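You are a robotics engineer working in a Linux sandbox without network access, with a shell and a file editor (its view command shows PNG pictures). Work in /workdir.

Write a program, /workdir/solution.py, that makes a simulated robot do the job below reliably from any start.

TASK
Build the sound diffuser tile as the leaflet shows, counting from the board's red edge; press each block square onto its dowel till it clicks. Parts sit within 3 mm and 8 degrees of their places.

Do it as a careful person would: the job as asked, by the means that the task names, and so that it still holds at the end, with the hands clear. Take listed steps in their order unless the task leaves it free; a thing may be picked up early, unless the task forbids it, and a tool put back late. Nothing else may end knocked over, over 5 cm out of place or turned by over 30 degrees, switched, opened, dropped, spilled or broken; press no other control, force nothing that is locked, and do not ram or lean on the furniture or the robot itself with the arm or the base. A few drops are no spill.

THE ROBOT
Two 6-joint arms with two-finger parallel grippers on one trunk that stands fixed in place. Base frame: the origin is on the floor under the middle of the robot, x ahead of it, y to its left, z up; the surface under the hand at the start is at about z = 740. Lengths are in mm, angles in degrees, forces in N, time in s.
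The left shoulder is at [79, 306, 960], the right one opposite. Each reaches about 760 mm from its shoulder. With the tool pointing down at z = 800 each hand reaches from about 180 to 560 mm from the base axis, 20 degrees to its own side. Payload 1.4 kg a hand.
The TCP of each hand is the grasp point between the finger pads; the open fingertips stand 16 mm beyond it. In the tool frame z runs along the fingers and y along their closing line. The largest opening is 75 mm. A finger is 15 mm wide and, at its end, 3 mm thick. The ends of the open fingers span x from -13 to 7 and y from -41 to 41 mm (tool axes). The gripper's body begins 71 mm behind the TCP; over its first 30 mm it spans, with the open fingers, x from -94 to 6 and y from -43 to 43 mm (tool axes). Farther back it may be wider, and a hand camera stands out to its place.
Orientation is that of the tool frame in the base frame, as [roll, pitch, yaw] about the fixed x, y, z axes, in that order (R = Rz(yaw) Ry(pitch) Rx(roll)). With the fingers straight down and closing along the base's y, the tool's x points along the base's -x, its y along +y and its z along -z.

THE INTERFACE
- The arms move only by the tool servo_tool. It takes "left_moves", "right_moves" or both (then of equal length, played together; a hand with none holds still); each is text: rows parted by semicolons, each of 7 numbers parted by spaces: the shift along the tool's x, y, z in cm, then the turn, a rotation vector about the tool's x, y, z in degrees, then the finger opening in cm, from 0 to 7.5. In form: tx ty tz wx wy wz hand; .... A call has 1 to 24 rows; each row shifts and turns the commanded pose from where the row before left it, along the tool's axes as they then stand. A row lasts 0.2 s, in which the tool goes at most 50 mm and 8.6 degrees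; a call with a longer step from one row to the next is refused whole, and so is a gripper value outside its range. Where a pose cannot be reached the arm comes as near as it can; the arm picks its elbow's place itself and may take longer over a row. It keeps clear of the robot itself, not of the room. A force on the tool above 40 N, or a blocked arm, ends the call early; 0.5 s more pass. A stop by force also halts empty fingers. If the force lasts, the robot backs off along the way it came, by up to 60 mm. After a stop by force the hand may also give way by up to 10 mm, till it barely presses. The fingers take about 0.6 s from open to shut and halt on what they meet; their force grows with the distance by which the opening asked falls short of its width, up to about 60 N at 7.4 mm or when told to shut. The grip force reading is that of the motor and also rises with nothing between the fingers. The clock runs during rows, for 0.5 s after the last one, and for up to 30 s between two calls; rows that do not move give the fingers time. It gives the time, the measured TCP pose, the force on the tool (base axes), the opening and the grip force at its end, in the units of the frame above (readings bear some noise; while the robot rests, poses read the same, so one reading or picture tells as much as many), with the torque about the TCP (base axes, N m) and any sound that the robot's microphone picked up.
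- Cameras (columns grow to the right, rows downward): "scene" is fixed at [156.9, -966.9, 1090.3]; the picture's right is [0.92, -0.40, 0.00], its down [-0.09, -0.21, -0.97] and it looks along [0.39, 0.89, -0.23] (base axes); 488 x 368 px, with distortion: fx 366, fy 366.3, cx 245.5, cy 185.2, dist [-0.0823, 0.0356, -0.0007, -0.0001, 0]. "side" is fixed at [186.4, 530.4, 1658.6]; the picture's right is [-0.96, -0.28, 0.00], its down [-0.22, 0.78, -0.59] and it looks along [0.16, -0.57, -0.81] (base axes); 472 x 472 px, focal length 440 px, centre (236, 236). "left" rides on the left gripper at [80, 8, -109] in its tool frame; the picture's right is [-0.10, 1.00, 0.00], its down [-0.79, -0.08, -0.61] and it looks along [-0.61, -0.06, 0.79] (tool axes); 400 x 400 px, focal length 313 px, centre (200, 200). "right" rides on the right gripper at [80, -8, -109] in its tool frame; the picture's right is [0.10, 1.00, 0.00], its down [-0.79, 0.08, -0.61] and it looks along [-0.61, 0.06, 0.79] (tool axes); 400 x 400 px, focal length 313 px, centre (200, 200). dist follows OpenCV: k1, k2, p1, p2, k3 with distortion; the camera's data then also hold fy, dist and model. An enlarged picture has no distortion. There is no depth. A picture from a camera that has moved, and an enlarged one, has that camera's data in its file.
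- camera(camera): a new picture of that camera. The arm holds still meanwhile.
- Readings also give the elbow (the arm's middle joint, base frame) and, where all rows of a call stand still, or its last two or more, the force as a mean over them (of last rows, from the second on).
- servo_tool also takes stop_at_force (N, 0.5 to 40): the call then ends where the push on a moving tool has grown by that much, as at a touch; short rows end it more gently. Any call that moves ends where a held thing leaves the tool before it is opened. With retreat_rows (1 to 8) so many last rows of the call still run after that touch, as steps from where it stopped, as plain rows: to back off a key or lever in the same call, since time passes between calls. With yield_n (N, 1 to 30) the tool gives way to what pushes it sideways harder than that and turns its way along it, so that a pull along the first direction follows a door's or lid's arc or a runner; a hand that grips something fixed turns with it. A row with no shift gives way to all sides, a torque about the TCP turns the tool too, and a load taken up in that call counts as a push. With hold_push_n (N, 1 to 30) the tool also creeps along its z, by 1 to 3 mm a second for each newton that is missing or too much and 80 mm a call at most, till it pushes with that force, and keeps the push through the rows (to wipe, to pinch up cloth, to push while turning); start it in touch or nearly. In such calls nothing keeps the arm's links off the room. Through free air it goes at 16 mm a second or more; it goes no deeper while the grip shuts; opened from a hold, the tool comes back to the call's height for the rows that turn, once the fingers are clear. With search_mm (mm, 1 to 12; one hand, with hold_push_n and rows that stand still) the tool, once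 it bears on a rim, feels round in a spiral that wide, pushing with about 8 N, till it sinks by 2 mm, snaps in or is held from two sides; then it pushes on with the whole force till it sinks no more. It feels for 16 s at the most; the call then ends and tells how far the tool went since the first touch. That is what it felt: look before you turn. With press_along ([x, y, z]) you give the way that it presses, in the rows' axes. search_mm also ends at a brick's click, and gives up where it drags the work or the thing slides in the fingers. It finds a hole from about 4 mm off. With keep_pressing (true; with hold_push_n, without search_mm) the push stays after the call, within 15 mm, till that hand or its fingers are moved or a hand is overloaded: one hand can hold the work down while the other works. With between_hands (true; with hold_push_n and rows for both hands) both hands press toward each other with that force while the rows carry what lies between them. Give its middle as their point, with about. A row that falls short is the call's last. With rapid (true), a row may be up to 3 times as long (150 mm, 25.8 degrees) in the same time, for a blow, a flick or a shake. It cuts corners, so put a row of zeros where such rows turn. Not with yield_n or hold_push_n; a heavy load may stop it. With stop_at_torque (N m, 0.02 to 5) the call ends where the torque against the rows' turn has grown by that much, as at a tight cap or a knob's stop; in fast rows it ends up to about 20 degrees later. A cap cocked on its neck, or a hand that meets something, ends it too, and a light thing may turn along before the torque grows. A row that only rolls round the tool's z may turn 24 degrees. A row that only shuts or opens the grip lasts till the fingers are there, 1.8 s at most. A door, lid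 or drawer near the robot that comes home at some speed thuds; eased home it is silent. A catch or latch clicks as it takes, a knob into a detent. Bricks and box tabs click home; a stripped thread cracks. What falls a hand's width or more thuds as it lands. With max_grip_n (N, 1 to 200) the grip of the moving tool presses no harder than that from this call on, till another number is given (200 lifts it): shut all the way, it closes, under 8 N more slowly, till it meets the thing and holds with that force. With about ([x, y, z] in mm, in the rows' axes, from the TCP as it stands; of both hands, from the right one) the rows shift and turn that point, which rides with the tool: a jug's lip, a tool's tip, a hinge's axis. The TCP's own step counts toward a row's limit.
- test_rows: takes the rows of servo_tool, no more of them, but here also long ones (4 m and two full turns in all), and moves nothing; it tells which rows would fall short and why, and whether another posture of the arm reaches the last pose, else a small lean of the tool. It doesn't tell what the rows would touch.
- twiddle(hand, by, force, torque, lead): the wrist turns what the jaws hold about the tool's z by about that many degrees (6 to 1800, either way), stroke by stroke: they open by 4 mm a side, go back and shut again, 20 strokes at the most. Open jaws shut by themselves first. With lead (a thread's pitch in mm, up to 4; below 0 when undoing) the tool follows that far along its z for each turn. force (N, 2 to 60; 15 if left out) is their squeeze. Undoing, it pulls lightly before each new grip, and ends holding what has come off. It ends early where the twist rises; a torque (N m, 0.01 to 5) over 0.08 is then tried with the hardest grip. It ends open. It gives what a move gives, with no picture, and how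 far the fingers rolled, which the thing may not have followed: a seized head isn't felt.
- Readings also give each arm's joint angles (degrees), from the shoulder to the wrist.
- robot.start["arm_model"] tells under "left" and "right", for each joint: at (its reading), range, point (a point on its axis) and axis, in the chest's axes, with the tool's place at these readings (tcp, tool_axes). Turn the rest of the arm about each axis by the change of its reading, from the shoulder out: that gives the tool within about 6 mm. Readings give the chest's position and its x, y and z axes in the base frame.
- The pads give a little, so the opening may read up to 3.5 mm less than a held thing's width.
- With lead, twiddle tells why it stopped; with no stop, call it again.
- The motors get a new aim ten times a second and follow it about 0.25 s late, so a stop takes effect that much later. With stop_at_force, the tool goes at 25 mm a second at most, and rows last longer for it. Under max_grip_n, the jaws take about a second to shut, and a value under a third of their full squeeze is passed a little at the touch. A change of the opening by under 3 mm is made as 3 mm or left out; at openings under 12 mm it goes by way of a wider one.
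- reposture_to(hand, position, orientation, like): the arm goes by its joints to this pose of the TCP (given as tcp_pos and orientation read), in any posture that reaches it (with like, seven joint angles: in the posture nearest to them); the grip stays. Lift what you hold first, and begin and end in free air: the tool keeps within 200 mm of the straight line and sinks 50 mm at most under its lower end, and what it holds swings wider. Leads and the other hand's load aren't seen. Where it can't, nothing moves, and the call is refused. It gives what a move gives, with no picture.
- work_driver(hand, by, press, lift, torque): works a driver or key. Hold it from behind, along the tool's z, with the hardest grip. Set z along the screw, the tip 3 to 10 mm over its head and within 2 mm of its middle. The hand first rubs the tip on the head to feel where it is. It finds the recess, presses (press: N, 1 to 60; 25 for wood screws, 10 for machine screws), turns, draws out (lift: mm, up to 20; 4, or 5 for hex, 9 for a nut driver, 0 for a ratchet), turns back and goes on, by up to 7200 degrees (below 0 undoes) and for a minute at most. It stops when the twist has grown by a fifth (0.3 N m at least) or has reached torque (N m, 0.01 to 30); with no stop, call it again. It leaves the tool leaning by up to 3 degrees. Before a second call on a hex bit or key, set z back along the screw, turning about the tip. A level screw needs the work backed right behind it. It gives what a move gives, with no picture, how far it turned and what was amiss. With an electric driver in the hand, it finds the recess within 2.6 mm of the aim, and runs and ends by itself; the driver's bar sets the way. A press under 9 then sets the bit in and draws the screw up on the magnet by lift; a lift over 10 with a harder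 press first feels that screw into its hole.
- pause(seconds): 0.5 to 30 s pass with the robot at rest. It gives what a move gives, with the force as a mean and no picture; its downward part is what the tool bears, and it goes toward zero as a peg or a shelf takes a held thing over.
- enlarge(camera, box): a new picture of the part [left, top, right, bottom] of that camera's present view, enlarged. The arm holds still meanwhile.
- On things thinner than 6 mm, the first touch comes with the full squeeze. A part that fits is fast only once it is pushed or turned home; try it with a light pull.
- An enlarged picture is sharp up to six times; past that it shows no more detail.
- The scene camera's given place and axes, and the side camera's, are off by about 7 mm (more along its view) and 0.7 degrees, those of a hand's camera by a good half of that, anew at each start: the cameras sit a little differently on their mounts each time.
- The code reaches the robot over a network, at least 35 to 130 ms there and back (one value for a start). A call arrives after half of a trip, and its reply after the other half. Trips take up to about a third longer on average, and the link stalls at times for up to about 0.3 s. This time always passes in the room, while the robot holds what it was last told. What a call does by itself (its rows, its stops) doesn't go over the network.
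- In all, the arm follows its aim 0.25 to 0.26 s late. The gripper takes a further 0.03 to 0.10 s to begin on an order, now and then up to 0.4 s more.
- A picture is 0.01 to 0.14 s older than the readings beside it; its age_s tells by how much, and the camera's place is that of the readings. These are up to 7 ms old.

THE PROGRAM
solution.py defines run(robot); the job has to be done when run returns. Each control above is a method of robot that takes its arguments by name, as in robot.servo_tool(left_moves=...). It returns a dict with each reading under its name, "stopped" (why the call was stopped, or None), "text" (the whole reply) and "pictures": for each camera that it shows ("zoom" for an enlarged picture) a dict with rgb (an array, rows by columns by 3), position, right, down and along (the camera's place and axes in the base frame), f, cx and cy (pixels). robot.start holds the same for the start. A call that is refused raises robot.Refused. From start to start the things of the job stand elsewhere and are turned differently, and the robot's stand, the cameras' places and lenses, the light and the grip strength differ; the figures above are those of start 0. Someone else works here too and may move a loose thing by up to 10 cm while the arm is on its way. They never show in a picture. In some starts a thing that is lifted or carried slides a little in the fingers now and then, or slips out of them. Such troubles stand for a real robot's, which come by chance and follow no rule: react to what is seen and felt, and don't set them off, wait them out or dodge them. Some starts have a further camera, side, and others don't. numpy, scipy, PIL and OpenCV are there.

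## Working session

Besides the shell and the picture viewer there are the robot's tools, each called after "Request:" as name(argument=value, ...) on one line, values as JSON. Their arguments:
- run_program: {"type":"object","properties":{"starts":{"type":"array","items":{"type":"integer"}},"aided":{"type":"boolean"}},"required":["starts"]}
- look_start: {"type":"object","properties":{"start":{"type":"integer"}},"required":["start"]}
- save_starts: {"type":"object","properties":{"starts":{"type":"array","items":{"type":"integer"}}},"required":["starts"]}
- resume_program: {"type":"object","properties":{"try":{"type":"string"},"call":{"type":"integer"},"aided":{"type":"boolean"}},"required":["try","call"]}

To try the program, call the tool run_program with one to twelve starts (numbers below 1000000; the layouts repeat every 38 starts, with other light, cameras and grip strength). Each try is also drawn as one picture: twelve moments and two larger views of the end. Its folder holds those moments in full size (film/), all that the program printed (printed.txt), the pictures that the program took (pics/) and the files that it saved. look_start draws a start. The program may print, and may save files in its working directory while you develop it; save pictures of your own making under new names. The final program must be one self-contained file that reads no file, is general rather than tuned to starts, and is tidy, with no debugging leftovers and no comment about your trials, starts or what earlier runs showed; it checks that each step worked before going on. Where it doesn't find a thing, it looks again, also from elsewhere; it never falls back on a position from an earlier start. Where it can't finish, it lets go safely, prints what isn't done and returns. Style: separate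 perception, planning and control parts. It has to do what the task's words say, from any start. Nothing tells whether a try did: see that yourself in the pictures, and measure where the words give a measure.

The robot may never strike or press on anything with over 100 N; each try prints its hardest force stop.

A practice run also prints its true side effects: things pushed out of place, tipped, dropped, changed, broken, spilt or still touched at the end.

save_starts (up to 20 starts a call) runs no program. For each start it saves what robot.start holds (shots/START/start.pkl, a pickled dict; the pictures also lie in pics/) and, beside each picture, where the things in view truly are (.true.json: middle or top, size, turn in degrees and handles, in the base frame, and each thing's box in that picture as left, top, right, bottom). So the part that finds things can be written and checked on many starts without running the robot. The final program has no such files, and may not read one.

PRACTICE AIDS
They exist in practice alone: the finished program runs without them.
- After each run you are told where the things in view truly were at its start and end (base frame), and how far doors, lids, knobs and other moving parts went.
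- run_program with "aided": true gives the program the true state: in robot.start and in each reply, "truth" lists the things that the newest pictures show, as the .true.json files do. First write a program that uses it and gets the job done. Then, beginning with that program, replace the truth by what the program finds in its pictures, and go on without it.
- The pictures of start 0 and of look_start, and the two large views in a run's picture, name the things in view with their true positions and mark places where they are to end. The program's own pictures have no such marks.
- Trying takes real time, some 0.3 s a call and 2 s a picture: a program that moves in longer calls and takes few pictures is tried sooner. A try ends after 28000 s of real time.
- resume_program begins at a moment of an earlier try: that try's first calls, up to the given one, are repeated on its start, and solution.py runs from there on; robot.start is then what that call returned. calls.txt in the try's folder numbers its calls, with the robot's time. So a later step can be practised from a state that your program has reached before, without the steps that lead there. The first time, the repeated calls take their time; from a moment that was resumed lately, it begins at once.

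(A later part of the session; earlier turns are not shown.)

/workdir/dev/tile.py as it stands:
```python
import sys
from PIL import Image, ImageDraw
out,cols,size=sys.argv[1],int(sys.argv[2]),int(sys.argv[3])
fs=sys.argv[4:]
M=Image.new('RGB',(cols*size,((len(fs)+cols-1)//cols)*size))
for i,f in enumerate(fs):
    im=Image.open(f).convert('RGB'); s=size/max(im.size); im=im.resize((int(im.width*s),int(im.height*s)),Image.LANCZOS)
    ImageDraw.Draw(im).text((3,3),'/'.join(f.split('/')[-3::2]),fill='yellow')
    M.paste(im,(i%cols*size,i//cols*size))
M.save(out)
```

View /workdir/view/a.png

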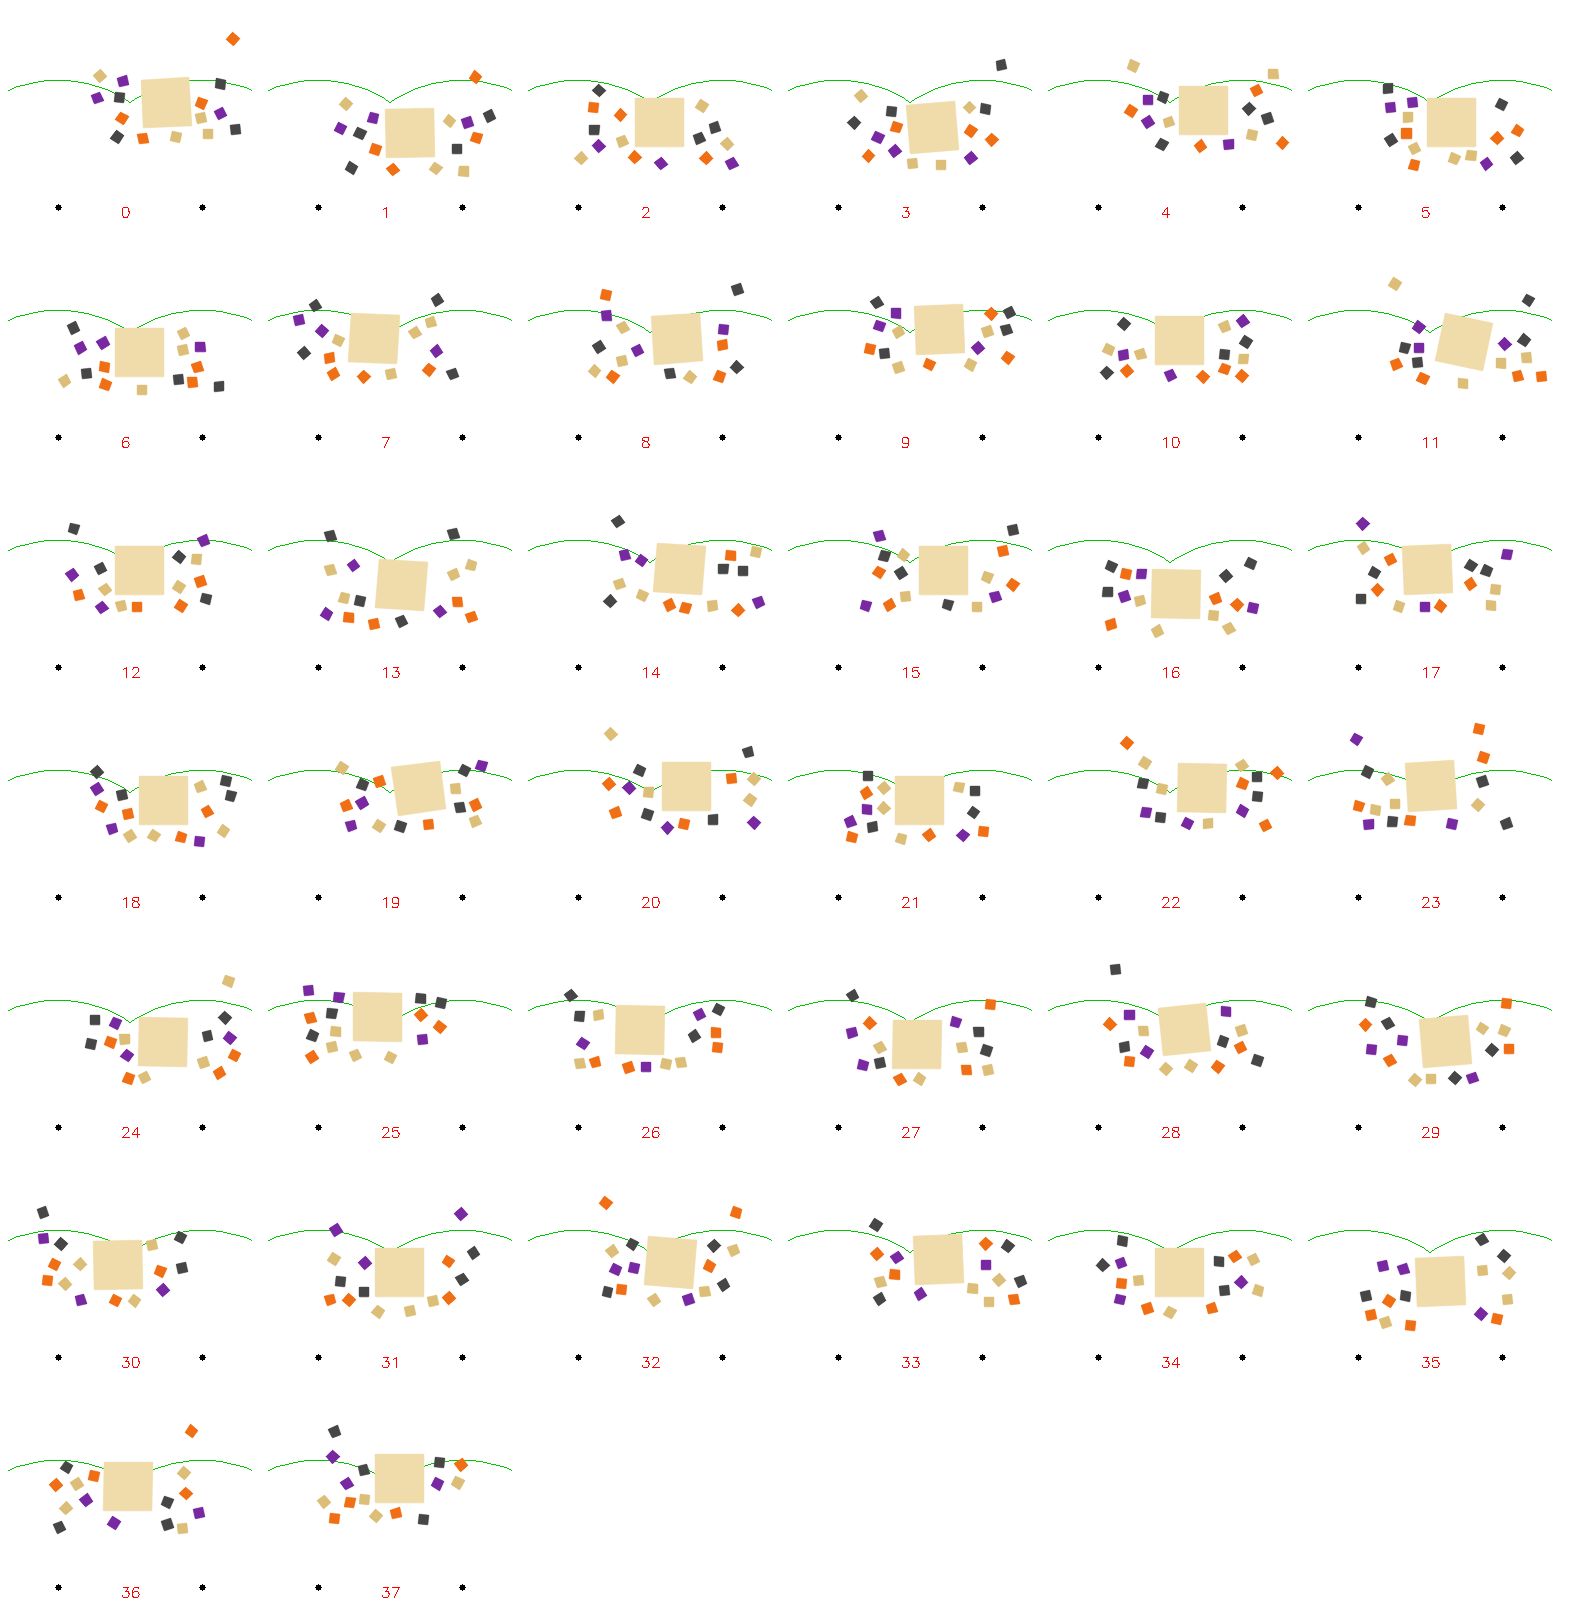

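```bash
cd /workdir && python3 - <<'E'
import pickle,numpy as np
from scipy.spatial.transform import Rotation as Rot
np.set_printoptions(precision=2,suppress=True,linewidth=200)
for s in (0,1,2):
  d=pickle.load(open(f'shots/{s}/start.pkl','rb'))
  for h in ('left','right'):
    m=d['arm_model'][h]
    P=np.array(m['point']);A=np.array(m['axis']);tcp=np.array(m['tcp']);T=np.array(m['tool_axes'])
    q=np.array([0,0,0,90,90,90,0.])
    for j in range(7):
        R=Rot.from_rotvec(A[j]*np.radians(q[j]-m['at'][j])).as_matrix()
        P[j+1:]=(P[j+1:]-P[j])@R.T+P[j];A[j+1:]=A[j+1:]@R.T;tcp=R@(tcp-P[j])+P[j];T=T@R.T
    if s==0: print(np.c_[P,A])
    print(h,tcp,T.ravel())
for s in range(38):
  d=pickle.load(open(f'shots/{s}/start.pkl','rb'))
  p=d['pictures']
  print(s,d['left_tcp_pos'],d['right_tcp_pos'],d['chest position'][2],[(p[k]['f'],p[k]['rgb'].shape[:2],'dist' in p[k]) for k in ('left','right','scene','side')])
E
cat > solution.py <<'E'
import numpy as np, pickle, os, sys, time
def run(robot):
    print(os.getcwd(), os.path.exists('/workdir/dev'), os.cpu_count())
    def show(tag,r):
        print(tag,r['clock'],r['right_tcp_pos'],r['right_orientation'],r['right_contact_force'],r['right_joint angles'],r['stopped'],'%.1f'%(time.time()-t0))
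    t0=time.time()
    r=robot.reposture_to(hand='right',position=[420,-160,930],orientation=[180,0,180]); show('rep',r)
    for i in range(3):
        r=robot.servo_tool(right_moves='0 0 0 0 0 0 7.5'); show('zero',r)
    for ax in range(3):
      for sg in (1,-1,-1,1):
        for i in range(5):
            v=[0]*6; v[ax]=0.15*sg
            r=robot.servo_tool(right_moves=' '.join(map(str,v))+' 7.5'); show(f'ax{ax} {sg}',r)
    r=robot.pause(seconds=3); show('pause',r)
    for p in ([420,-160,930],[422,-160,930],[422,-158,930],[422,-158,928],[420,-160,930]):
        r=robot.reposture_to(hand='right',position=p,orientation=[180,0,180]); show(f'rep {p}',r)
    r=robot.test_rows(right_moves='-20 0 0 0 0 0 7.5'); print(r['text'])
    # gripper shape
    sc=robot.start['pictures']['scene']
    for yaw,w in ((180,7.5),(90,7.5),(90,3.8),(90,0)):
        r=robot.reposture_to(hand='right',position=[250,-560,1020],orientation=[180,0,yaw-13]);
        r=robot.servo_tool(right_moves=f'0 0 0 0 0 0 {w}'); show('shape',r)
        d=np.array(r['right_tcp_pos'])+[0,0,70]-sc['position']
        u=sc['cx']+sc['f']*d@sc['right']/(d@sc['along']);v=sc['cy']+sc['f']*d@sc['down']/(d@sc['along'])
        r=robot.enlarge(camera='scene',box=[int(max(0,u-130)),int(max(0,v-100)),int(u+130),int(v+100)])
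E
```

```text
[[ 60.   300.   -40.9    0.     0.    -1.  ]
 [ 80.05 299.97   0.     0.     1.     0.  ]
 [ 80.05 299.97   0.     0.     0.     0.  ]
 [ 80.01 299.97 264.04   0.     1.     0.  ]
 [325.03 299.99 324.     0.     1.     0.  ]
 [364.51 300.04 249.99   1.    -0.     0.  ]
 [325.03 300.01 214.7   -0.     0.     1.  ]]
left [281.05 300.    83.75] [-1.  0. -0.  0.  1. -0.  0. -0. -1.]
[[  60.   -300.    -40.9     0.      0.      1.  ]
 [  79.97 -300.02    0.      0.      1.      0.  ]
 [  79.97 -300.02    0.      0.      0.      0.  ]
 [  80.04 -300.01  264.03    0.      1.      0.  ]
 [ 325.03 -300.01  323.94    0.      1.      0.  ]
 [ 364.48 -300.03  250.     -1.      0.      0.  ]
 [ 325.03 -300.01  214.74   -0.     -0.     -1.  ]]
right [ 280.97 -300.02   83.67] [-1.  0.  0. -0.  1. -0. -0. -0. -1.]
left [281.   299.97  83.68] [-1.  0. -0.  0.  1.  0.  0.  0. -1.]
right [ 280.99 -299.99   83.74] [-1.  0.  0.  0.  1.  0. -0.  0. -1.]
left [280.91 300.    83.68] [-1. -0.  0. -0.  1.  0. -0.  0. -1.]
right [ 281.04 -300.04   83.68] [-1.  0. -0.  0.  1.  0. -0. -0. -1.]
0 [300.2, 398.0, 958.5] [206.4, -516.0, 1020.2] 960.1 [(312.6, (400, 400), False), (312.6, (400, 400), False), (366.0, (368, 488), True), (439.9, (472, 472), False)]
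1 [272.5, 25.1, 961.7] [302.2, -253.6, 984.0] 959.8 [(312.6, (400, 400), False), (312.6, (400, 400), False), (455.7, (368, 488), True), (600.0, (472, 472), False)]
2 [304.0, 138.5, 998.3] [308.5, -123.6, 960.3] 960.2 [(312.6, (400, 400), False), (312.6, (400, 400), False), (455.7, (368, 488), True), (648.4, (472, 472), False)]
3 [267.4, 52.1, 1004.1] [340.7, -259.5, 1027.2] 959.8 [(312.6, (400, 400), False), (312.6, (400, 400), False), (455.5, (368, 488), True), (533.3, (472, 472), False)]
4 [305.2, 385.3, 959.4] [194.2, -522.3, 984.5] 960.0 [(312.6, (400, 400), False), (312.6, (400, 400), False), (455.7, (368, 488), True), (505.3, (472, 472), False)]
5 [285.8, 429.6, 1007.6] [273.4, -193.1, 1021.2] 960.1 [(312.6, (400, 400), False), (312.6, (400, 400), False), (402.7, (368, 488), True), (500.9, (472, 472), False)]
6 [298.8, 142.9, 1004.8] [303.5, -140.3, 960.3] 960.0 [(312.6, (400, 400), False), (312.6, (400, 400), False), (455.7, (368, 488), True), (418.0, (472, 472), False)]
7 [333.4, 210.2, 960.7] [288.6, -425.2, 988.3] 960.0 [(312.6, (400, 400), False), (312.6, (400, 400), False), (455.7, (368, 488), True), (452.1, (472, 472), False)]
8 [288.7, 423.3, 960.2] [335.8, -209.1, 991.7] 960.1 [(312.6, (400, 400), False), (312.6, (400, 400), False), (369.0, (368, 488), True), (620.1, (472, 472), False)]
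9 [294.8, 407.7, 959.1] [312.2, -241.6, 960.8] 960.1 [(312.6, (400, 400), False), (312.6, (400, 400), False), (455.7, (368, 488), True), (640.7, (472, 472), False)]
10 [318.6, 95.6, 961.0] [297.6, -152.4, 1010.1] 960.1 [(312.6, (400, 400), False), (312.6, (400, 400), False), (455.7, (368, 488), True), (648.4, (472, 472), False)]
11 [297.2, 401.6, 961.4] [209.4, -514.8, 961.5] 960.0 [(312.6, (400, 400), False), (312.6, (400, 400), False), (446.4, (368, 488), True), (600.4, (472, 472), False)]
12 [318.8, 99.8, 961.1] [308.6, -129.4, 989.1] 960.1 [(312.6, (400, 400), False), (312.6, (400, 400), False), (409.9, (368, 488), True), (405.4, (472, 472), False)]
13 [317.2, 107.0, 988.9] [248.4, -114.4, 1020.9] 960.1 [(312.6, (400, 400), False), (312.6, (400, 400), False), (377.4, (368, 488), True), (648.4, (472, 472), False)]
14 [270.5, 41.8, 987.3] [326.9, -220.9, 960.8] 960.1 [(312.6, (400, 400), False), (312.6, (400, 400), False), (455.7, (368, 488), True), (648.4, (472, 472), False)]
15 [321.8, 88.3, 961.0] [336.9, -205.8, 960.1] 959.9 [(312.6, (400, 400), False), (312.6, (400, 400), False), (455.7, (368, 488), True), (648.4, (472, 472), False)]
16 [309.4, 123.4, 960.8] [310.6, -125.1, 960.4] 960.0 [(312.6, (400, 400), False), (312.6, (400, 400), False), (208.5, (368, 488), True), (577.0, (472, 472), False)]
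17 [350.0, 182.8, 960.7] [309.0, -125.4, 962.7] 960.1 [(312.6, (400, 400), False), (312.6, (400, 400), False), (455.7, (368, 488), True), (547.6, (472, 472), False)]
18 [266.9, 55.9, 961.0] [335.2, -267.3, 984.6] 960.1 [(312.6, (400, 400), False), (312.6, (400, 400), False), (455.7, (368, 488), True), (555.6, (472, 472), False)]
19 [288.0, 427.8, 958.4] [322.5, -227.6, 1010.7] 959.9 [(312.6, (400, 400), False), (312.6, (400, 400), False), (449.4, (368, 488), True), (515.3, (472, 472), False)]
20 [324.4, 86.0, 960.0] [286.5, -171.3, 1014.8] 959.9 [(312.6, (400, 400), False), (312.6, (400, 400), False), (455.7, (368, 488), True), (648.4, (472, 472), False)]
21 [265.2, 456.0, 959.3] [303.1, -138.3, 994.9] 960.1 [(312.6, (400, 400), False), (312.6, (400, 400), False), (455.7, (368, 488), True), (612.1, (472, 472), False)]
22 [302.9, 393.7, 958.3] [287.9, -269.4, 1007.3] 959.9 [(312.6, (400, 400), False), (312.6, (400, 400), False), (455.7, (368, 488), True), (642.2, (472, 472), False)]
23 [263.7, 459.3, 1007.8] [306.4, -130.3, 1006.6] 960.1 [(312.6, (400, 400), False), (312.6, (400, 400), False), (403.6, (368, 488), True), (432.7, (472, 472), False)]
24 [289.7, 422.8, 1010.6] [325.1, -220.4, 960.9] 959.9 [(312.6, (400, 400), False), (312.6, (400, 400), False), (417.9, (368, 488), True), (648.4, (472, 472), False)]
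25 [230.4, 495.7, 992.8] [287.2, -425.3, 957.7] 960.0 [(312.6, (400, 400), False), (312.6, (400, 400), False), (192.2, (368, 488), True), (599.5, (472, 472), False)]
26 [340.2, 201.8, 960.2] [255.1, -97.6, 1015.9] 960.0 [(312.6, (400, 400), False), (312.6, (400, 400), False), (455.7, (368, 488), True), (527.6, (472, 472), False)]
27 [316.3, 108.9, 961.2] [340.3, -199.3, 960.1] 959.9 [(312.6, (400, 400), False), (312.6, (400, 400), False), (418.5, (368, 488), True), (648.4, (472, 472), False)]
28 [263.6, 459.3, 998.4] [258.1, -91.1, 1001.5] 960.0 [(312.6, (400, 400), False), (312.6, (400, 400), False), (455.7, (368, 488), True), (614.5, (472, 472), False)]
29 [343.5, 195.0, 960.7] [310.0, -120.9, 984.4] 960.0 [(312.6, (400, 400), False), (312.6, (400, 400), False), (455.7, (368, 488), True), (648.4, (472, 472), False)]
30 [279.7, 571.9, 961.1] [288.7, -421.4, 960.6] 959.9 [(312.6, (400, 400), False), (312.6, (400, 400), False), (455.7, (368, 488), True), (471.3, (472, 472), False)]
31 [317.9, 103.1, 961.5] [293.3, -156.5, 986.3] 960.1 [(312.6, (400, 400), False), (312.6, (400, 400), False), (455.7, (368, 488), True), (648.4, (472, 472), False)]
32 [276.0, 444.7, 958.3] [336.6, -205.9, 960.6] 960.1 [(312.6, (400, 400), False), (312.6, (400, 400), False), (371.8, (368, 488), True), (648.4, (472, 472), False)]
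33 [293.6, 409.9, 958.5] [347.8, -269.1, 960.8] 960.0 [(312.6, (400, 400), False), (312.6, (400, 400), False), (455.7, (368, 488), True), (496.0, (472, 472), False)]
34 [256.7, 465.9, 1002.0] [264.9, -458.0, 998.8] 960.1 [(312.6, (400, 400), False), (312.6, (400, 400), False), (455.7, (368, 488), True), (438.6, (472, 472), False)]
35 [304.7, 137.7, 961.1] [312.5, -119.5, 960.5] 960.0 [(312.6, (400, 400), False), (312.6, (400, 400), False), (447.7, (368, 488), True), (648.4, (472, 472), False)]
36 [334.4, 210.8, 960.7] [316.0, -96.8, 960.4] 960.2 [(312.6, (400, 400), False), (312.6, (400, 400), False), (397.6, (368, 488), True), (648.4, (472, 472), False)]
37 [254.9, 471.2, 960.1] [320.3, -91.1, 960.2] 960.1 [(312.6, (400, 400), False), (312.6, (400, 400), False), (455.7, (368, 488), True), (501.1, (472, 472), False)]
```

Request:
run_program(starts=[0], aided=true)

```text
start 0: the program ran to its end; ended at 72 s after 83 calls; force stops 0; side effects: none; picture: runs/005_start0/film.png
truly, at the start (base frame, mm): dowel board middle [497.0, -151.0, 756.0], turned -87.0 degrees; purple block middle [517.0, 137.0, 780.0], turned 21.0 degrees; beige block middle [607.0, 126.0, 755.0], turned -48.0 degrees; grey block middle [385.0, -440.0, 792.0], turned 100.0 degrees; orange block middle [763.0, -428.0, 767.0], turned -39.0 degrees; beige block middle [367.0, -326.0, 755.0], turned -92.0 degrees; grey block middle [355.0, 53.0, 792.0], turned 56.0 degrees; orange block middle [348.0, -54.0, 767.0], turned 100.0 degrees; purple block middle [453.0, -378.0, 780.0], turned -151.0 degrees; orange block middle [432.0, 34.0, 767.0], turned -122.0 degrees; purple block middle [586.0, 30.0, 780.0], turned 105.0 degrees; beige block middle [353.0, -192.0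, 755.0], turned 79.0 degrees; grey block middle [575.0, -377.0, 792.0], turned -7.0 degrees; orange block middle [495.0, -297.0, 767.0], turned -114.0 degrees; beige block middle [432.0, -296.0, 755.0], turned 102.0 degrees; grey block middle [520.0, 44.0, 792.0], turned 172.0 degrees
truly, at the end (base frame, mm): dowel board middle [497.0, -151.0, 756.0], turned -87.0 degrees; purple block middle [517.0, 137.0, 780.0], turned 21.0 degrees; beige block middle [607.0, 126.0, 755.0], turned -48.0 degrees; grey block middle [385.0, -440.0, 792.0], turned 100.0 degrees; orange block middle [763.0, -428.0, 767.0], turned -39.0 degrees; beige block middle [367.0, -326.0, 755.0], turned -92.0 degrees; grey block middle [355.0, 53.0, 792.0], turned 56.0 degrees; orange block middle [348.0, -54.0, 767.0], turned 100.0 degrees; purple block middle [453.0, -378.0, 780.0], turned -151.0 degrees; orange block middle [432.0, 34.0, 767.0], turned -122.0 degrees; purple block middle [586.0, 30.0, 780.0], turned 105.0 degrees; beige block middle [353.0, -192.0, 755.0], turned 79.0 degrees; grey block middle [575.0, -377.0, 792.0], turned -7.0 degrees; orange block middle [495.0, -297.0, 767.0], turned -114.0 degrees; beige block middle [432.0, -296.0, 755.0], turned 102.0 degrees; grey block middle [520.0, 44.0, 792.0], turned 172.0 degrees
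5.4
ax2 -1 49.2 [418.9, -160.0, 934.0] [179.6, -0.2, -180.0] [-7.4, -2.0, -3.1] [19.0, 35.9, 0.0, 67.8, 76.4, 89.6, 19.0] None 35.9
ax2 -1 50.0 [419.7, -159.8, 936.6] [179.6, -0.1, -180.0] [-3.1, -2.0, 0.2] [19.0, 35.8, 0.0, 67.3, 76.8, 89.6, 19.0] None 36.4
ax2 -1 50.9 [420.3, -159.5, 938.6] [179.5, 0.1, -180.0] [-0.9, -1.0, -0.6] [19.0, 35.9, 0.0, 66.8, 77.1, 89.6, 19.0] None 36.9
ax2 1 51.7 [420.6, -159.8, 938.5] [179.5, 0.1, 179.9] [-0.6, -1.1, -0.4] [18.9, 35.9, 0.0, 66.8, 77.0, 89.6, 19.0] None 37.3
ax2 1 52.6 [421.3, -159.7, 937.4] [179.5, 0.3, 179.9] [1.0, 0.2, 0.4] [18.9, 35.9, 0.0, 66.9, 76.7, 89.6, 19.0] None 38.3
ax2 1 53.4 [420.6, -159.5, 935.8] [179.5, 0.2, 179.9] [0.7, -0.1, 0.3] [19.0, 35.9, 0.0, 67.4, 76.4, 89.6, 19.0] None 38.9
ax2 1 54.3 [420.4, -159.8, 933.8] [179.5, 0.1, 179.9] [0.5, -0.5, 1.5] [18.9, 35.9, 0.0, 67.8, 76.1, 89.6, 19.0] None 39.5
ax2 1 55.1 [420.1, -160.2, 931.1] [179.6, -0.1, 179.9] [-4.9, -1.5, -0.5] [18.9, 35.9, 0.0, 68.4, 75.6, 89.6, 19.0] None 40.1
pause 58.8 [419.8, -159.9, 931.1] [179.6, -0.1, 179.9] [0.4, -0.8, 0.4] [19.0, 35.9, 0.0, 68.4, 75.6, 89.6, 19.0] None 41.6
rep [420, -160, 930] 59.6 [419.3, -159.3, 931.5] [179.6, -0.1, 180.0] [1.2, -0.5, 1.0] [19.1, 35.9, 0.0, 68.4, 75.7, 89.6, 19.1] None 42.6
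rep [422, -160, 930] 60.5 [420.4, -159.0, 931.3] [179.6, -0.1, 180.0] [-8.5, -2.0, -2.5] [19.1, 36.1, 0.0, 68.0, 75.8, 89.6, 19.1] None 43.1
rep [422, -158, 930] 61.3 [421.3, -157.9, 931.7] [179.5, 0.1, 179.9] [-5.5, -2.5, -2.3] [19.1, 36.3, 0.0, 67.6, 75.8, 89.6, 19.2] None 43.5
rep [422, -158, 928] 62.2 [422.5, -157.7, 931.3] [179.5, 0.3, 179.9] [-1.3, -0.5, 0.6] [19.1, 36.4, 0.0, 67.6, 75.6, 89.6, 19.2] None 44.0
rep [420, -160, 930] 63.0 [420.7, -159.0, 929.8] [179.6, -0.2, 179.9] [2.0, 1.7, -0.4] [19.0, 36.3, 0.0, 68.1, 75.6, 89.6, 19.1] None 44.5
right hand would fall short: row 1 (row 1: joint 4 at its end (1 is at the shoulder); short by 148.0 mm and 0.0 degrees; no clear posture reaches the last pose from here)
shape 65.7 [249.4, -562.7, 1018.3] [-179.5, 0.0, 166.8] [1.1, -1.2, 1.0] [-49.4, 19.9, 0.0, 72.4, 87.5, 90.4, -36.2] None 46.7
shape 68.0 [251.0, -560.4, 1018.2] [-179.7, 0.0, 77.2] [2.1, -1.7, 1.2] [-59.1, 19.2, 0.0, 73.2, 87.8, 90.2, 43.8] None 49.0
shape 70.0 [250.9, -560.6, 1019.4] [-180.0, 0.0, 77.2] [1.8, -0.8, 1.1] [-59.1, 19.1, 0.0, 73.2, 87.7, 90.0, 43.7] None 50.9
shape 72.1 [250.7, -560.3, 1019.4] [-179.9, 0.0, 77.2] [-0.2, 0.3, 0.3] [-59.1, 19.1, 0.0, 73.2, 87.8, 90.1, 43.7] None 53.1
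```

```bash
cd /workdir && head -48 runs/005_start0/printed.txt | cut -c1-130; python3 dev/tile.py view/a.png 2 800 runs/005_start0/pics/*zoom.png
```

```text
/workdir/runs/005_start0 True 2
rep 1.6 [420.5, -154.6, 931.5] [179.1, 0.8, -179.5] [3.8, 2.3, 0.9] [19.6, 35.5, 0.0, 68.8, 74.6, 89.4, 19.1] None 1.1
zero 2.4 [419.0, -155.6, 931.7] [179.4, 0.2, -179.4] [-2.2, -0.4, -0.5] [19.6, 35.7, 0.0, 68.5, 75.3, 89.5, 19.0] None 1.8
zero 3.3 [419.0, -155.6, 931.7] [179.4, 0.2, -179.4] [-3.5, 0.0, -1.1] [19.6, 35.7, 0.0, 68.5, 75.3, 89.5, 19.0] None 2.3
zero 4.1 [419.0, -155.7, 931.7] [179.4, 0.2, -179.4] [-1.7, 0.7, 0.1] [19.6, 35.7, 0.0, 68.5, 75.3, 89.5, 19.0] None 2.8
ax0 1 5.0 [417.4, -156.1, 930.0] [179.5, -0.1, -179.5] [3.7, 2.4, 1.1] [19.6, 35.7, 0.0, 69.0, 75.2, 89.5, 19.0] None 3.4
ax0 1 5.8 [415.7, -157.0, 928.7] [179.6, -0.5, -179.5] [1.5, 1.4, 0.1] [19.5, 35.7, 0.0, 69.4, 75.2, 89.5, 19.0] None 3.9
ax0 1 6.7 [414.3, -157.3, 928.4] [179.6, -0.6, -179.6] [2.1, 0.2, 0.6] [19.5, 35.4, 0.0, 69.9, 75.1, 89.5, 19.2] None 4.9
ax0 1 7.5 [413.4, -157.8, 928.3] [179.6, -0.5, -179.7] [6.1, 2.1, 1.8] [19.5, 35.0, 0.0, 70.7, 74.7, 89.5, 19.2] None 5.5
ax0 1 8.4 [412.1, -158.5, 928.3] [179.7, -0.6, -179.8] [2.6, 1.3, 0.9] [19.5, 34.7, 0.0, 71.1, 74.7, 89.5, 19.2] None 6.1
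ax0 -1 9.2 [412.3, -159.3, 928.2] [179.7, -0.6, -179.9] [0.1, 1.0, 0.5] [19.3, 34.7, 0.0, 71.1, 74.7, 89.5, 19.2] None 6.7
ax0 -1 10.1 [414.4, -158.9, 930.3] [179.5, -0.2, -179.9] [-1.8, -0.6, -0.4] [19.3, 34.7, 0.0, 70.5, 74.8, 89.5, 19.2] None 7.2
ax0 -1 10.9 [415.3, -158.9, 931.2] [179.5, 0.0, -179.9] [-3.3, -1.3, -0.5] [19.3, 34.8, 0.0, 70.1, 74.9, 89.5, 19.2] None 7.7
ax0 -1 11.8 [416.6, -158.4, 931.3] [179.5, 0.0, -179.9] [-2.9, -0.2, -0.4] [19.3, 35.1, 0.0, 69.7, 75.0, 89.5, 19.2] None 8.7
ax0 -1 12.6 [418.6, -158.4, 931.1] [179.5, 0.1, -180.0] [-2.0, -0.6, -0.6] [19.2, 35.6, 0.0, 68.8, 75.3, 89.5, 19.2] None 9.3
ax0 -1 13.5 [420.6, -158.3, 931.4] [179.5, 0.1, 179.9] [-5.1, -1.5, -1.2] [19.1, 36.0, 0.0, 68.2, 75.5, 89.5, 19.2] None 9.9
ax0 -1 14.3 [421.4, -158.7, 930.6] [179.4, 0.1, 179.9] [-2.7, 0.8, -0.7] [19.0, 36.2, 0.0, 68.0, 75.5, 89.5, 19.1] None 10.3
ax0 -1 15.2 [423.5, -158.8, 930.6] [179.5, 0.1, 179.9] [-9.6, -1.4, -2.8] [18.9, 36.8, 0.0, 67.1, 75.9, 89.5, 19.0] None 11.0
ax0 -1 16.0 [424.9, -158.0, 930.7] [179.5, 0.1, 179.9] [-2.0, 0.0, -0.5] [19.0, 37.2, 0.0, 66.4, 76.1, 89.5, 19.1] None 11.7
ax0 -1 16.9 [426.3, -157.8, 930.7] [179.5, 0.0, 179.9] [-6.1, -1.9, -1.8] [18.9, 37.6, 0.0, 65.7, 76.5, 89.5, 19.0] None 12.6
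ax0 1 17.7 [426.4, -157.6, 930.9] [179.4, 0.1, 179.9] [0.2, -0.1, 0.5] [18.9, 37.6, 0.0, 65.7, 76.4, 89.5, 19.0] None 13.1
ax0 1 18.6 [423.3, -156.9, 928.0] [179.6, -0.4, -179.9] [6.5, 2.4, 2.1] [19.2, 37.5, 0.0, 66.6, 76.2, 89.5, 19.0] None 13.6
ax0 1 19.4 [423.0, -158.6, 927.2] [179.7, -0.5, -180.0] [3.3, 1.4, 0.6] [19.0, 37.3, 0.0, 67.1, 76.0, 89.5, 19.0] None 14.1
ax0 1 20.2 [421.7, -158.6, 927.5] [179.7, -0.5, -180.0] [2.7, 1.8, 0.9] [19.0, 37.1, 0.0, 67.5, 75.9, 89.5, 19.0] None 14.6
ax0 1 21.1 [420.6, -158.3, 927.4] [179.7, -0.6, -180.0] [3.1, 0.9, 0.0] [19.1, 36.8, 0.0, 67.8, 75.8, 89.5, 19.1] None 15.1
ax1 1 21.9 [420.1, -157.7, 927.4] [179.7, -0.6, -180.0] [3.1, 0.8, 0.0] [19.2, 36.8, 0.0, 67.9, 75.8, 89.5, 19.2] None 16.2
ax1 1 22.8 [419.5, -156.9, 927.7] [179.7, -0.5, 179.9] [6.9, 2.0, 1.9] [19.3, 36.7, 0.0, 68.1, 75.7, 89.5, 19.4] None 16.8
ax1 1 23.6 [419.1, -156.3, 927.5] [179.7, -0.6, -180.0] [0.5, 0.0, -0.7] [19.4, 36.7, 0.0, 68.0, 75.8, 89.5, 19.5] None 17.3
ax1 1 24.5 [419.9, -154.6, 928.9] [179.6, -0.3, -180.0] [-0.4, -0.6, 0.0] [19.6, 36.7, 0.0, 67.6, 75.8, 89.5, 19.6] None 17.8
ax1 1 25.3 [420.6, -151.8, 931.2] [179.5, 0.0, 180.0] [6.8, 0.7, 1.5] [19.9, 36.7, 0.0, 67.1, 76.0, 89.5, 19.9] None 18.3
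ax1 -1 26.2 [420.7, -152.8, 931.0] [179.5, 0.0, 179.9] [0.0, 0.4, -0.7] [19.8, 36.7, 0.0, 67.1, 76.0, 89.5, 19.9] None 18.7
ax1 -1 27.0 [421.0, -153.1, 930.8] [179.5, 0.0, 179.9] [1.0, 1.3, 0.1] [19.7, 36.7, 0.0, 67.2, 76.0, 89.5, 19.9] None 19.8
ax1 -1 27.9 [420.1, -154.6, 930.1] [179.6, -0.2, 179.9] [1.4, 1.0, 0.4] [19.6, 36.7, 0.0, 67.5, 75.9, 89.5, 19.7] None 20.4
ax1 -1 28.7 [420.1, -155.6, 929.4] [179.6, -0.4, 179.9] [1.1, 0.5, -0.3] [19.5, 36.7, 0.0, 67.6, 75.9, 89.5, 19.6] None 20.9
ax1 -1 29.6 [420.2, -157.0, 928.8] [179.7, -0.4, 179.9] [-0.6, -0.5, 0.2] [19.3, 36.7, 0.0, 67.7, 75.9, 89.5, 19.4] None 21.3
ax1 -1 30.4 [419.7, -158.7, 928.1] [179.7, -0.6, 179.9] [-0.5, 0.0, -0.2] [19.1, 36.5, 0.0, 68.2, 75.7, 89.5, 19.2] None 21.8
ax1 -1 31.3 [419.9, -161.2, 928.2] [179.7, -0.5, 179.9] [2.7, -0.4, -0.2] [18.8, 36.4, 0.0, 68.4, 75.6, 89.6, 18.9] None 22.3
ax1 -1 32.1 [419.8, -162.2, 928.4] [179.7, -0.5, 179.9] [2.1, 1.7, 0.5] [18.7, 36.2, 0.0, 68.6, 75.5, 89.6, 18.8] None 23.2
ax1 -1 33.0 [419.6, -163.5, 927.5] [179.7, -0.5, -180.0] [4.0, 1.5, 0.6] [18.5, 36.1, 0.0, 69.0, 75.3, 89.6, 18.6] None 23.8
ax1 -1 33.8 [420.1, -165.9, 928.5] [179.7, -0.4, 179.9] [2.9, 0.7, 0.3] [18.2, 35.9, 0.0, 69.1, 75.3, 89.6, 18.3] None 24.4
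ax1 1 34.6 [419.7, -165.4, 928.3] [179.7, -0.4, 180.0] [2.0, 0.5, -0.2] [18.3, 35.8, 0.0, 69.2, 75.3, 89.6, 18.3] None 24.9
ax1 1 35.5 [418.9, -163.9, 928.6] [179.7, -0.5, -179.9] [-1.8, -0.4, -1.0] [18.5, 35.8, 0.0, 69.2, 75.3, 89.6, 18.4] None 25.4
ax1 1 36.3 [419.4, -163.3, 928.7] [179.7, -0.4, -180.0] [-7.0, -2.7, -2.4] [18.6, 35.9, 0.0, 69.1, 75.4, 89.6, 18.5] None 26.0
ax1 1 37.2 [419.1, -162.2, 929.2] [179.6, -0.3, 180.0] [-0.2, -1.4, -1.1] [18.7, 35.8, 0.0, 69.1, 75.3, 89.6, 18.7] None 27.1
ax1 1 38.0 [419.1, -161.8, 929.0] [179.6, -0.3, 180.0] [-2.9, -0.9, -0.7] [18.7, 35.9, 0.0, 69.1, 75.3, 89.6, 18.7] None 27.7
ax2 1 38.9 [419.5, -161.5, 928.7] [179.6, -0.2, 180.0] [-0.2, -0.1, -0.1] [18.8, 35.8, 0.0, 69.1, 75.1, 89.6, 18.8] None 28.4
ax2 1 39.7 [420.0, -161.3, 928.5] [179.6, -0.1, -180.0] [-1.4, -0.7, 0.6] [18.8, 35.9, 0.0, 69.1, 75.0, 89.6, 18.8] None 29.0
ax2 1 40.6 [420.4, -160.1, 927.2] [179.5, 0.1, -180.0] [0.4, -0.8, 0.8] [18.9, 35.9, 0.0, 69.3, 74.5, 89.6, 18.9] None 29.6
```

View /workdir/view/a.png

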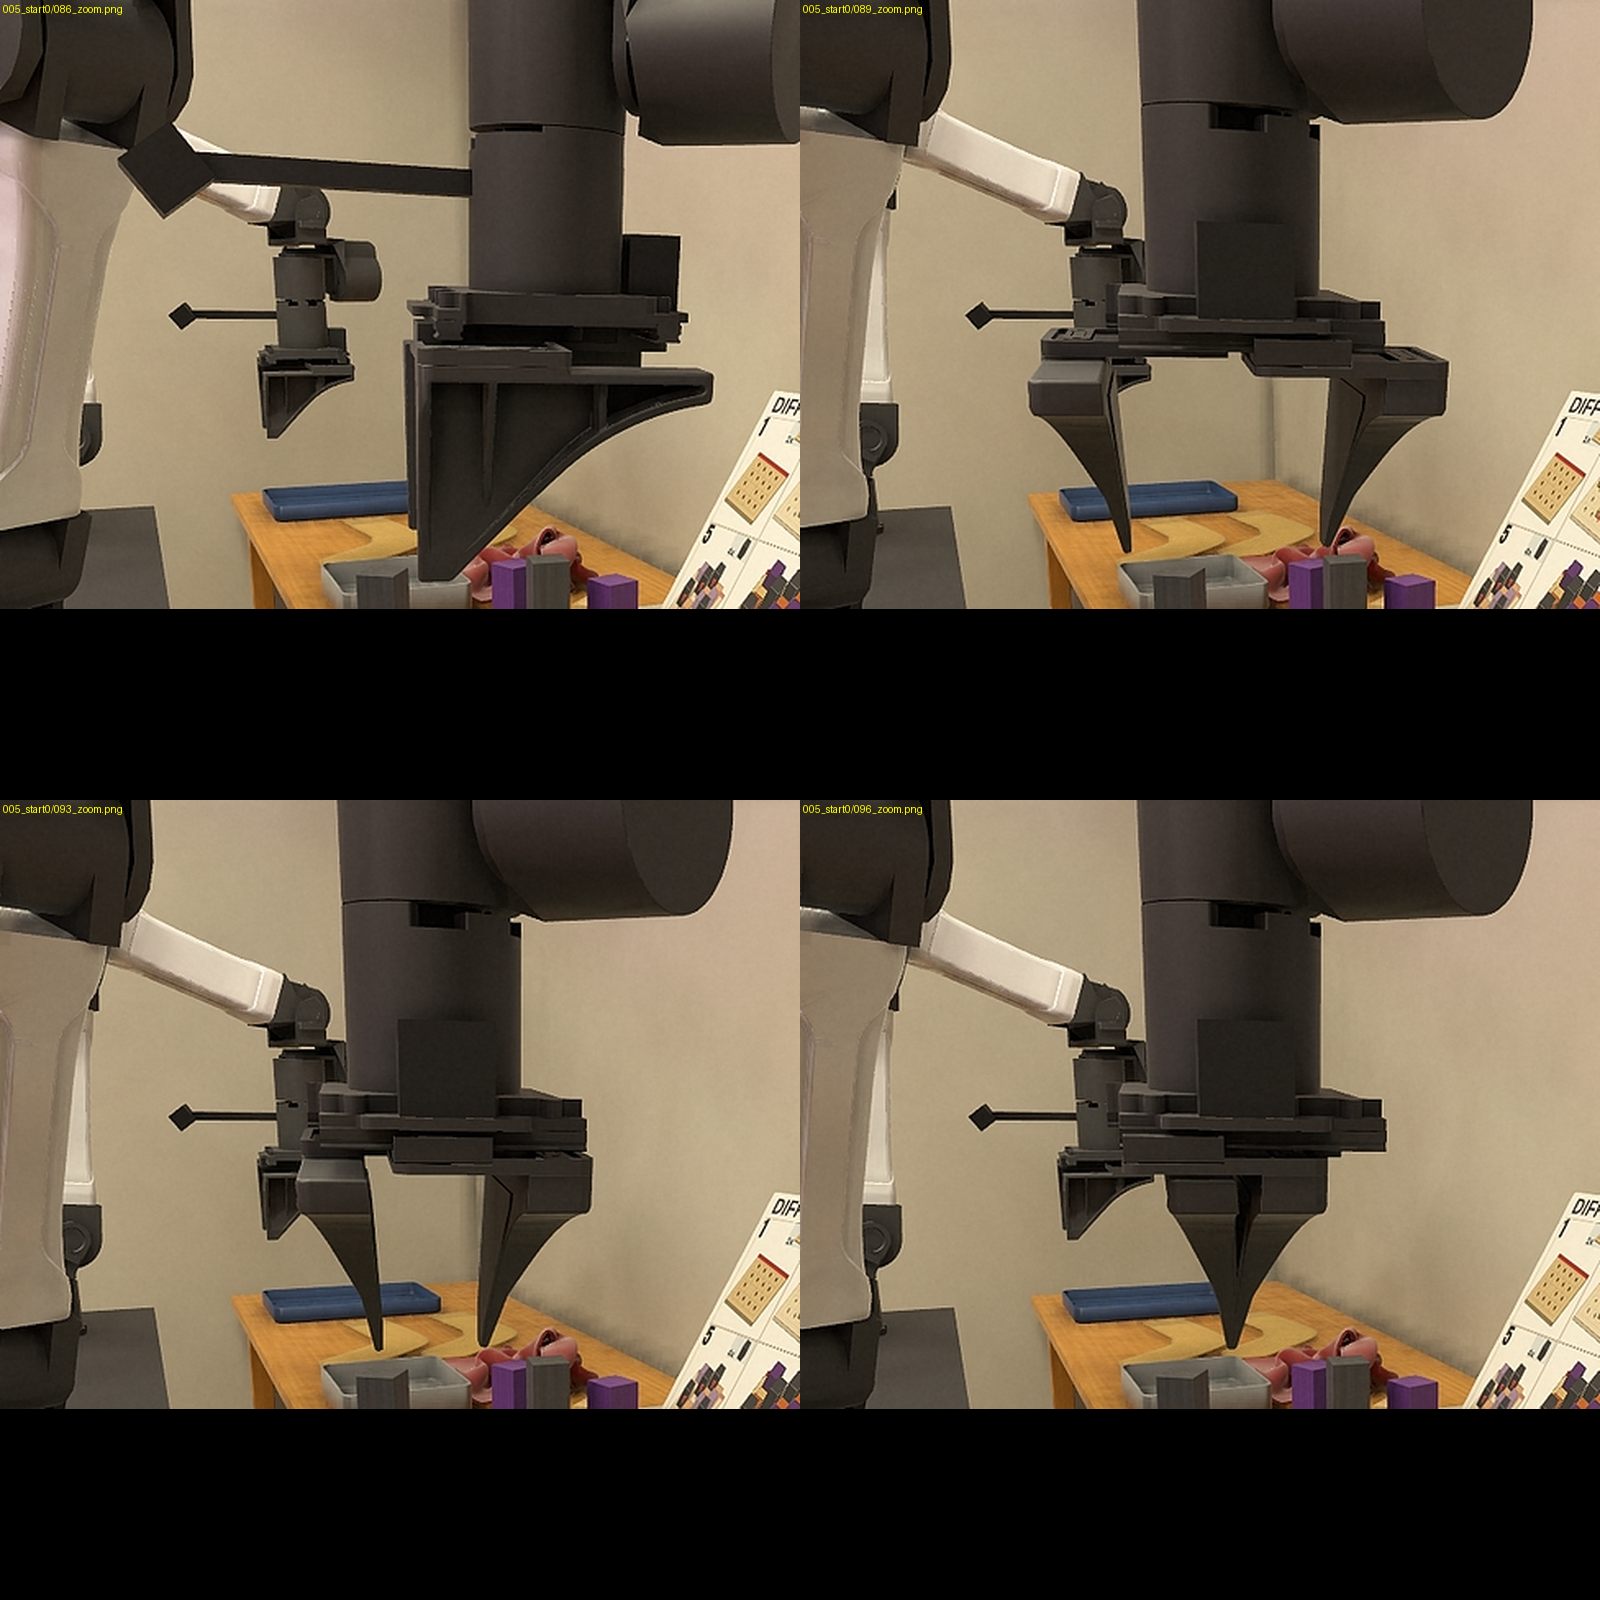

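```bash
cd /workdir && cat > dev/kin.py <<'E'
import numpy as np
from scipy.spatial.transform import Rotation as Rot
def rx(a): c,s=np.cos(a),np.sin(a); return np.array([[1,0,0],[0,c,-s],[0,s,c]])
def ry(a): c,s=np.cos(a),np.sin(a); return np.array([[c,0,s],[0,1,0],[-s,0,c]])
def rz(a): c,s=np.cos(a),np.sin(a); return np.array([[c,-s,0],[s,c,0],[0,0,1]])
def pose(R=None,p=(0,0,0)):
    T=np.eye(4); T[:3,3]=p
    if R is not None: T[:3,:3]=R
    return T
def inv(T): return pose(T[:3,:3].T,-T[:3,:3].T@T[:3,3])
DOWN=np.diag([-1.,1,-1])
SG={'left':1,'right':-1}
# internal joints: a1 about +z, a2,a3,a4 about +y (0 = reference), a5 about +x, a6 about +z
def internal(h,q7):
    q=np.radians(np.delete(np.array(q7,float),2)-[0,0,90,90,90,0]); s=SG[h]
    return q*[-s,1,1,1,s,s]
def external(h,a):
    s=SG[h]; return np.insert(np.degrees(a*[-s,1,1,1,s,s])+[0,0,90,90,90,0],2,0)
def chain(h,a):
    Ts=[pose(rz(a[0]),(60,300*SG[h],960))]
    for R,p in ((ry(a[1]),(20,0,0)),(ry(a[2]),(0,0,264)),(ry(a[3]),(245,0,60)),(rx(a[4]),(0,0,-74)),(rz(a[5]),(0,0,0)),(DOWN,(-44,0,-166.3))):
        Ts.append(Ts[-1]@pose(R,p))
    return Ts
def fk(h,a): return chain(h,a)[-1]
def ik(h,T):
    W=T[:3,3]+T[:3,:3]@[-44,0,-166.3]-[60,300*SG[h],960]
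    a1=np.arctan2(W[1],W[0]); M=rz(-a1)@T[:3,:3]@DOWN
    a5=np.arcsin(-M[1,2]); phi=np.arctan2(M[0,2],M[2,2]); a6=np.arctan2(M[1,0],M[1,1])
    r=np.hypot(W[0],W[1])-20+74*np.sin(phi); z=W[2]+74*np.cos(phi)
    L=np.hypot(245,60); c=(r*r+z*z-264**2-L*L)/(2*264*L)
    if abs(c)>0.97: return None
    e=np.arccos(c); a2=np.arctan2(r,z)-np.arctan2(L*np.sin(e),264+L*c); a3=e-np.arctan2(245,60)
    a=np.array([a1,a2,a3,phi-a2-a3,a5,a6])
    if np.any(np.degrees(a)>np.array([148,118,85,88,88,118])-2) or np.any(np.degrees(a)<np.array([-148,-88,-88,-88,-88,-118])+2): return None
    return a
def read_tool(h,r): return pose(Rot.from_euler('xyz',r[h+'_orientation'],degrees=True).as_matrix(),r[h+'_tcp_pos'])
def read_cam(p):
    R=np.array([p['right'],p['down'],p['along']]).T; u,_,v=np.linalg.svd(R)
    return pose(u@v,p['position'])
def tool(p,yaw,tilt): return pose(rz(np.radians(yaw))@ry(-np.radians(tilt))@DOWN,p)
E
cat > solution.py <<'E'
import sys,pickle,time; sys.path.insert(0,'/workdir/dev')
from kin import *
def run(robot):
    t0=time.time()
    tr=robot.start['truth']; B=np.array([t for t in tr if 'board' in t['name']][0]['centre'])
    log=[]; rng=np.random.default_rng(int(B[0]))
    def go(h,T,tag=None):
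        a=ik(h,T)
        if a is None: print('no ik',h,tag,T[:3,3]); return
        try: r=robot.reposture_to(hand=h,position=list(T[:3,3]),orientation=list(Rot.from_matrix(T[:3,:3]).as_euler('xyz',degrees=True)),like=list(external(h,a)))
        except robot.Refused as e: print('refused',tag,e); return
        if r['stopped']: print(r['stopped'])
        if tag:
            r=robot.pause(seconds=0.5)
            p=robot.camera(camera=h)
            log.append(dict(h=h,tag=tag,T=T,r={k:v for k,v in r.items() if k not in('pictures','text')},pic=p['pictures'][h],keys=list(p.keys())))
    for h in SG: go(h,tool((230,450*SG[h],1000),0,0))
    for h,s in SG.items():
        go(h,fk(h,np.radians([-s*0,5,-12,82,s*-30,s*-90])),'top0')
        go(h,fk(h,np.radians([-s*25,15,-22,82,s*30,s*-90])),'top1')
        go(h,fk(h,np.radians([-s*35,25,-30,82,s*-30,s*90])),'top2')
        go(h,tool((300,s*150,1020),0,0),'fw0')
        go(h,tool((B[0]-100,B[1]+s*230,1000),0,0),'fw1')
        n=0
        while n<10:
            T=tool((0,0,0),rng.uniform(-110,110),rng.uniform(-15,35)); T[:3,:3]=T[:3,:3]@rx(rng.uniform(-.2,.2))
            d=T[:3,:3]@[-.4,0,.92]
            T[:3,3]=B-d*rng.uniform(230,360)-T[:3,:3]@[80,0,-109]
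            if T[2,3]<900 or T[0,3]>B[0]+40 or ik(h,T) is None: continue
            go(h,T,'cal'); n+=1
        go(h,tool((230,450*s,1000),0,0))
    pickle.dump(dict(log=log,truth=tr),open('log.pkl','wb'))
    print(time.time()-t0,time.ctime())
E
```

```text
(no output)
```

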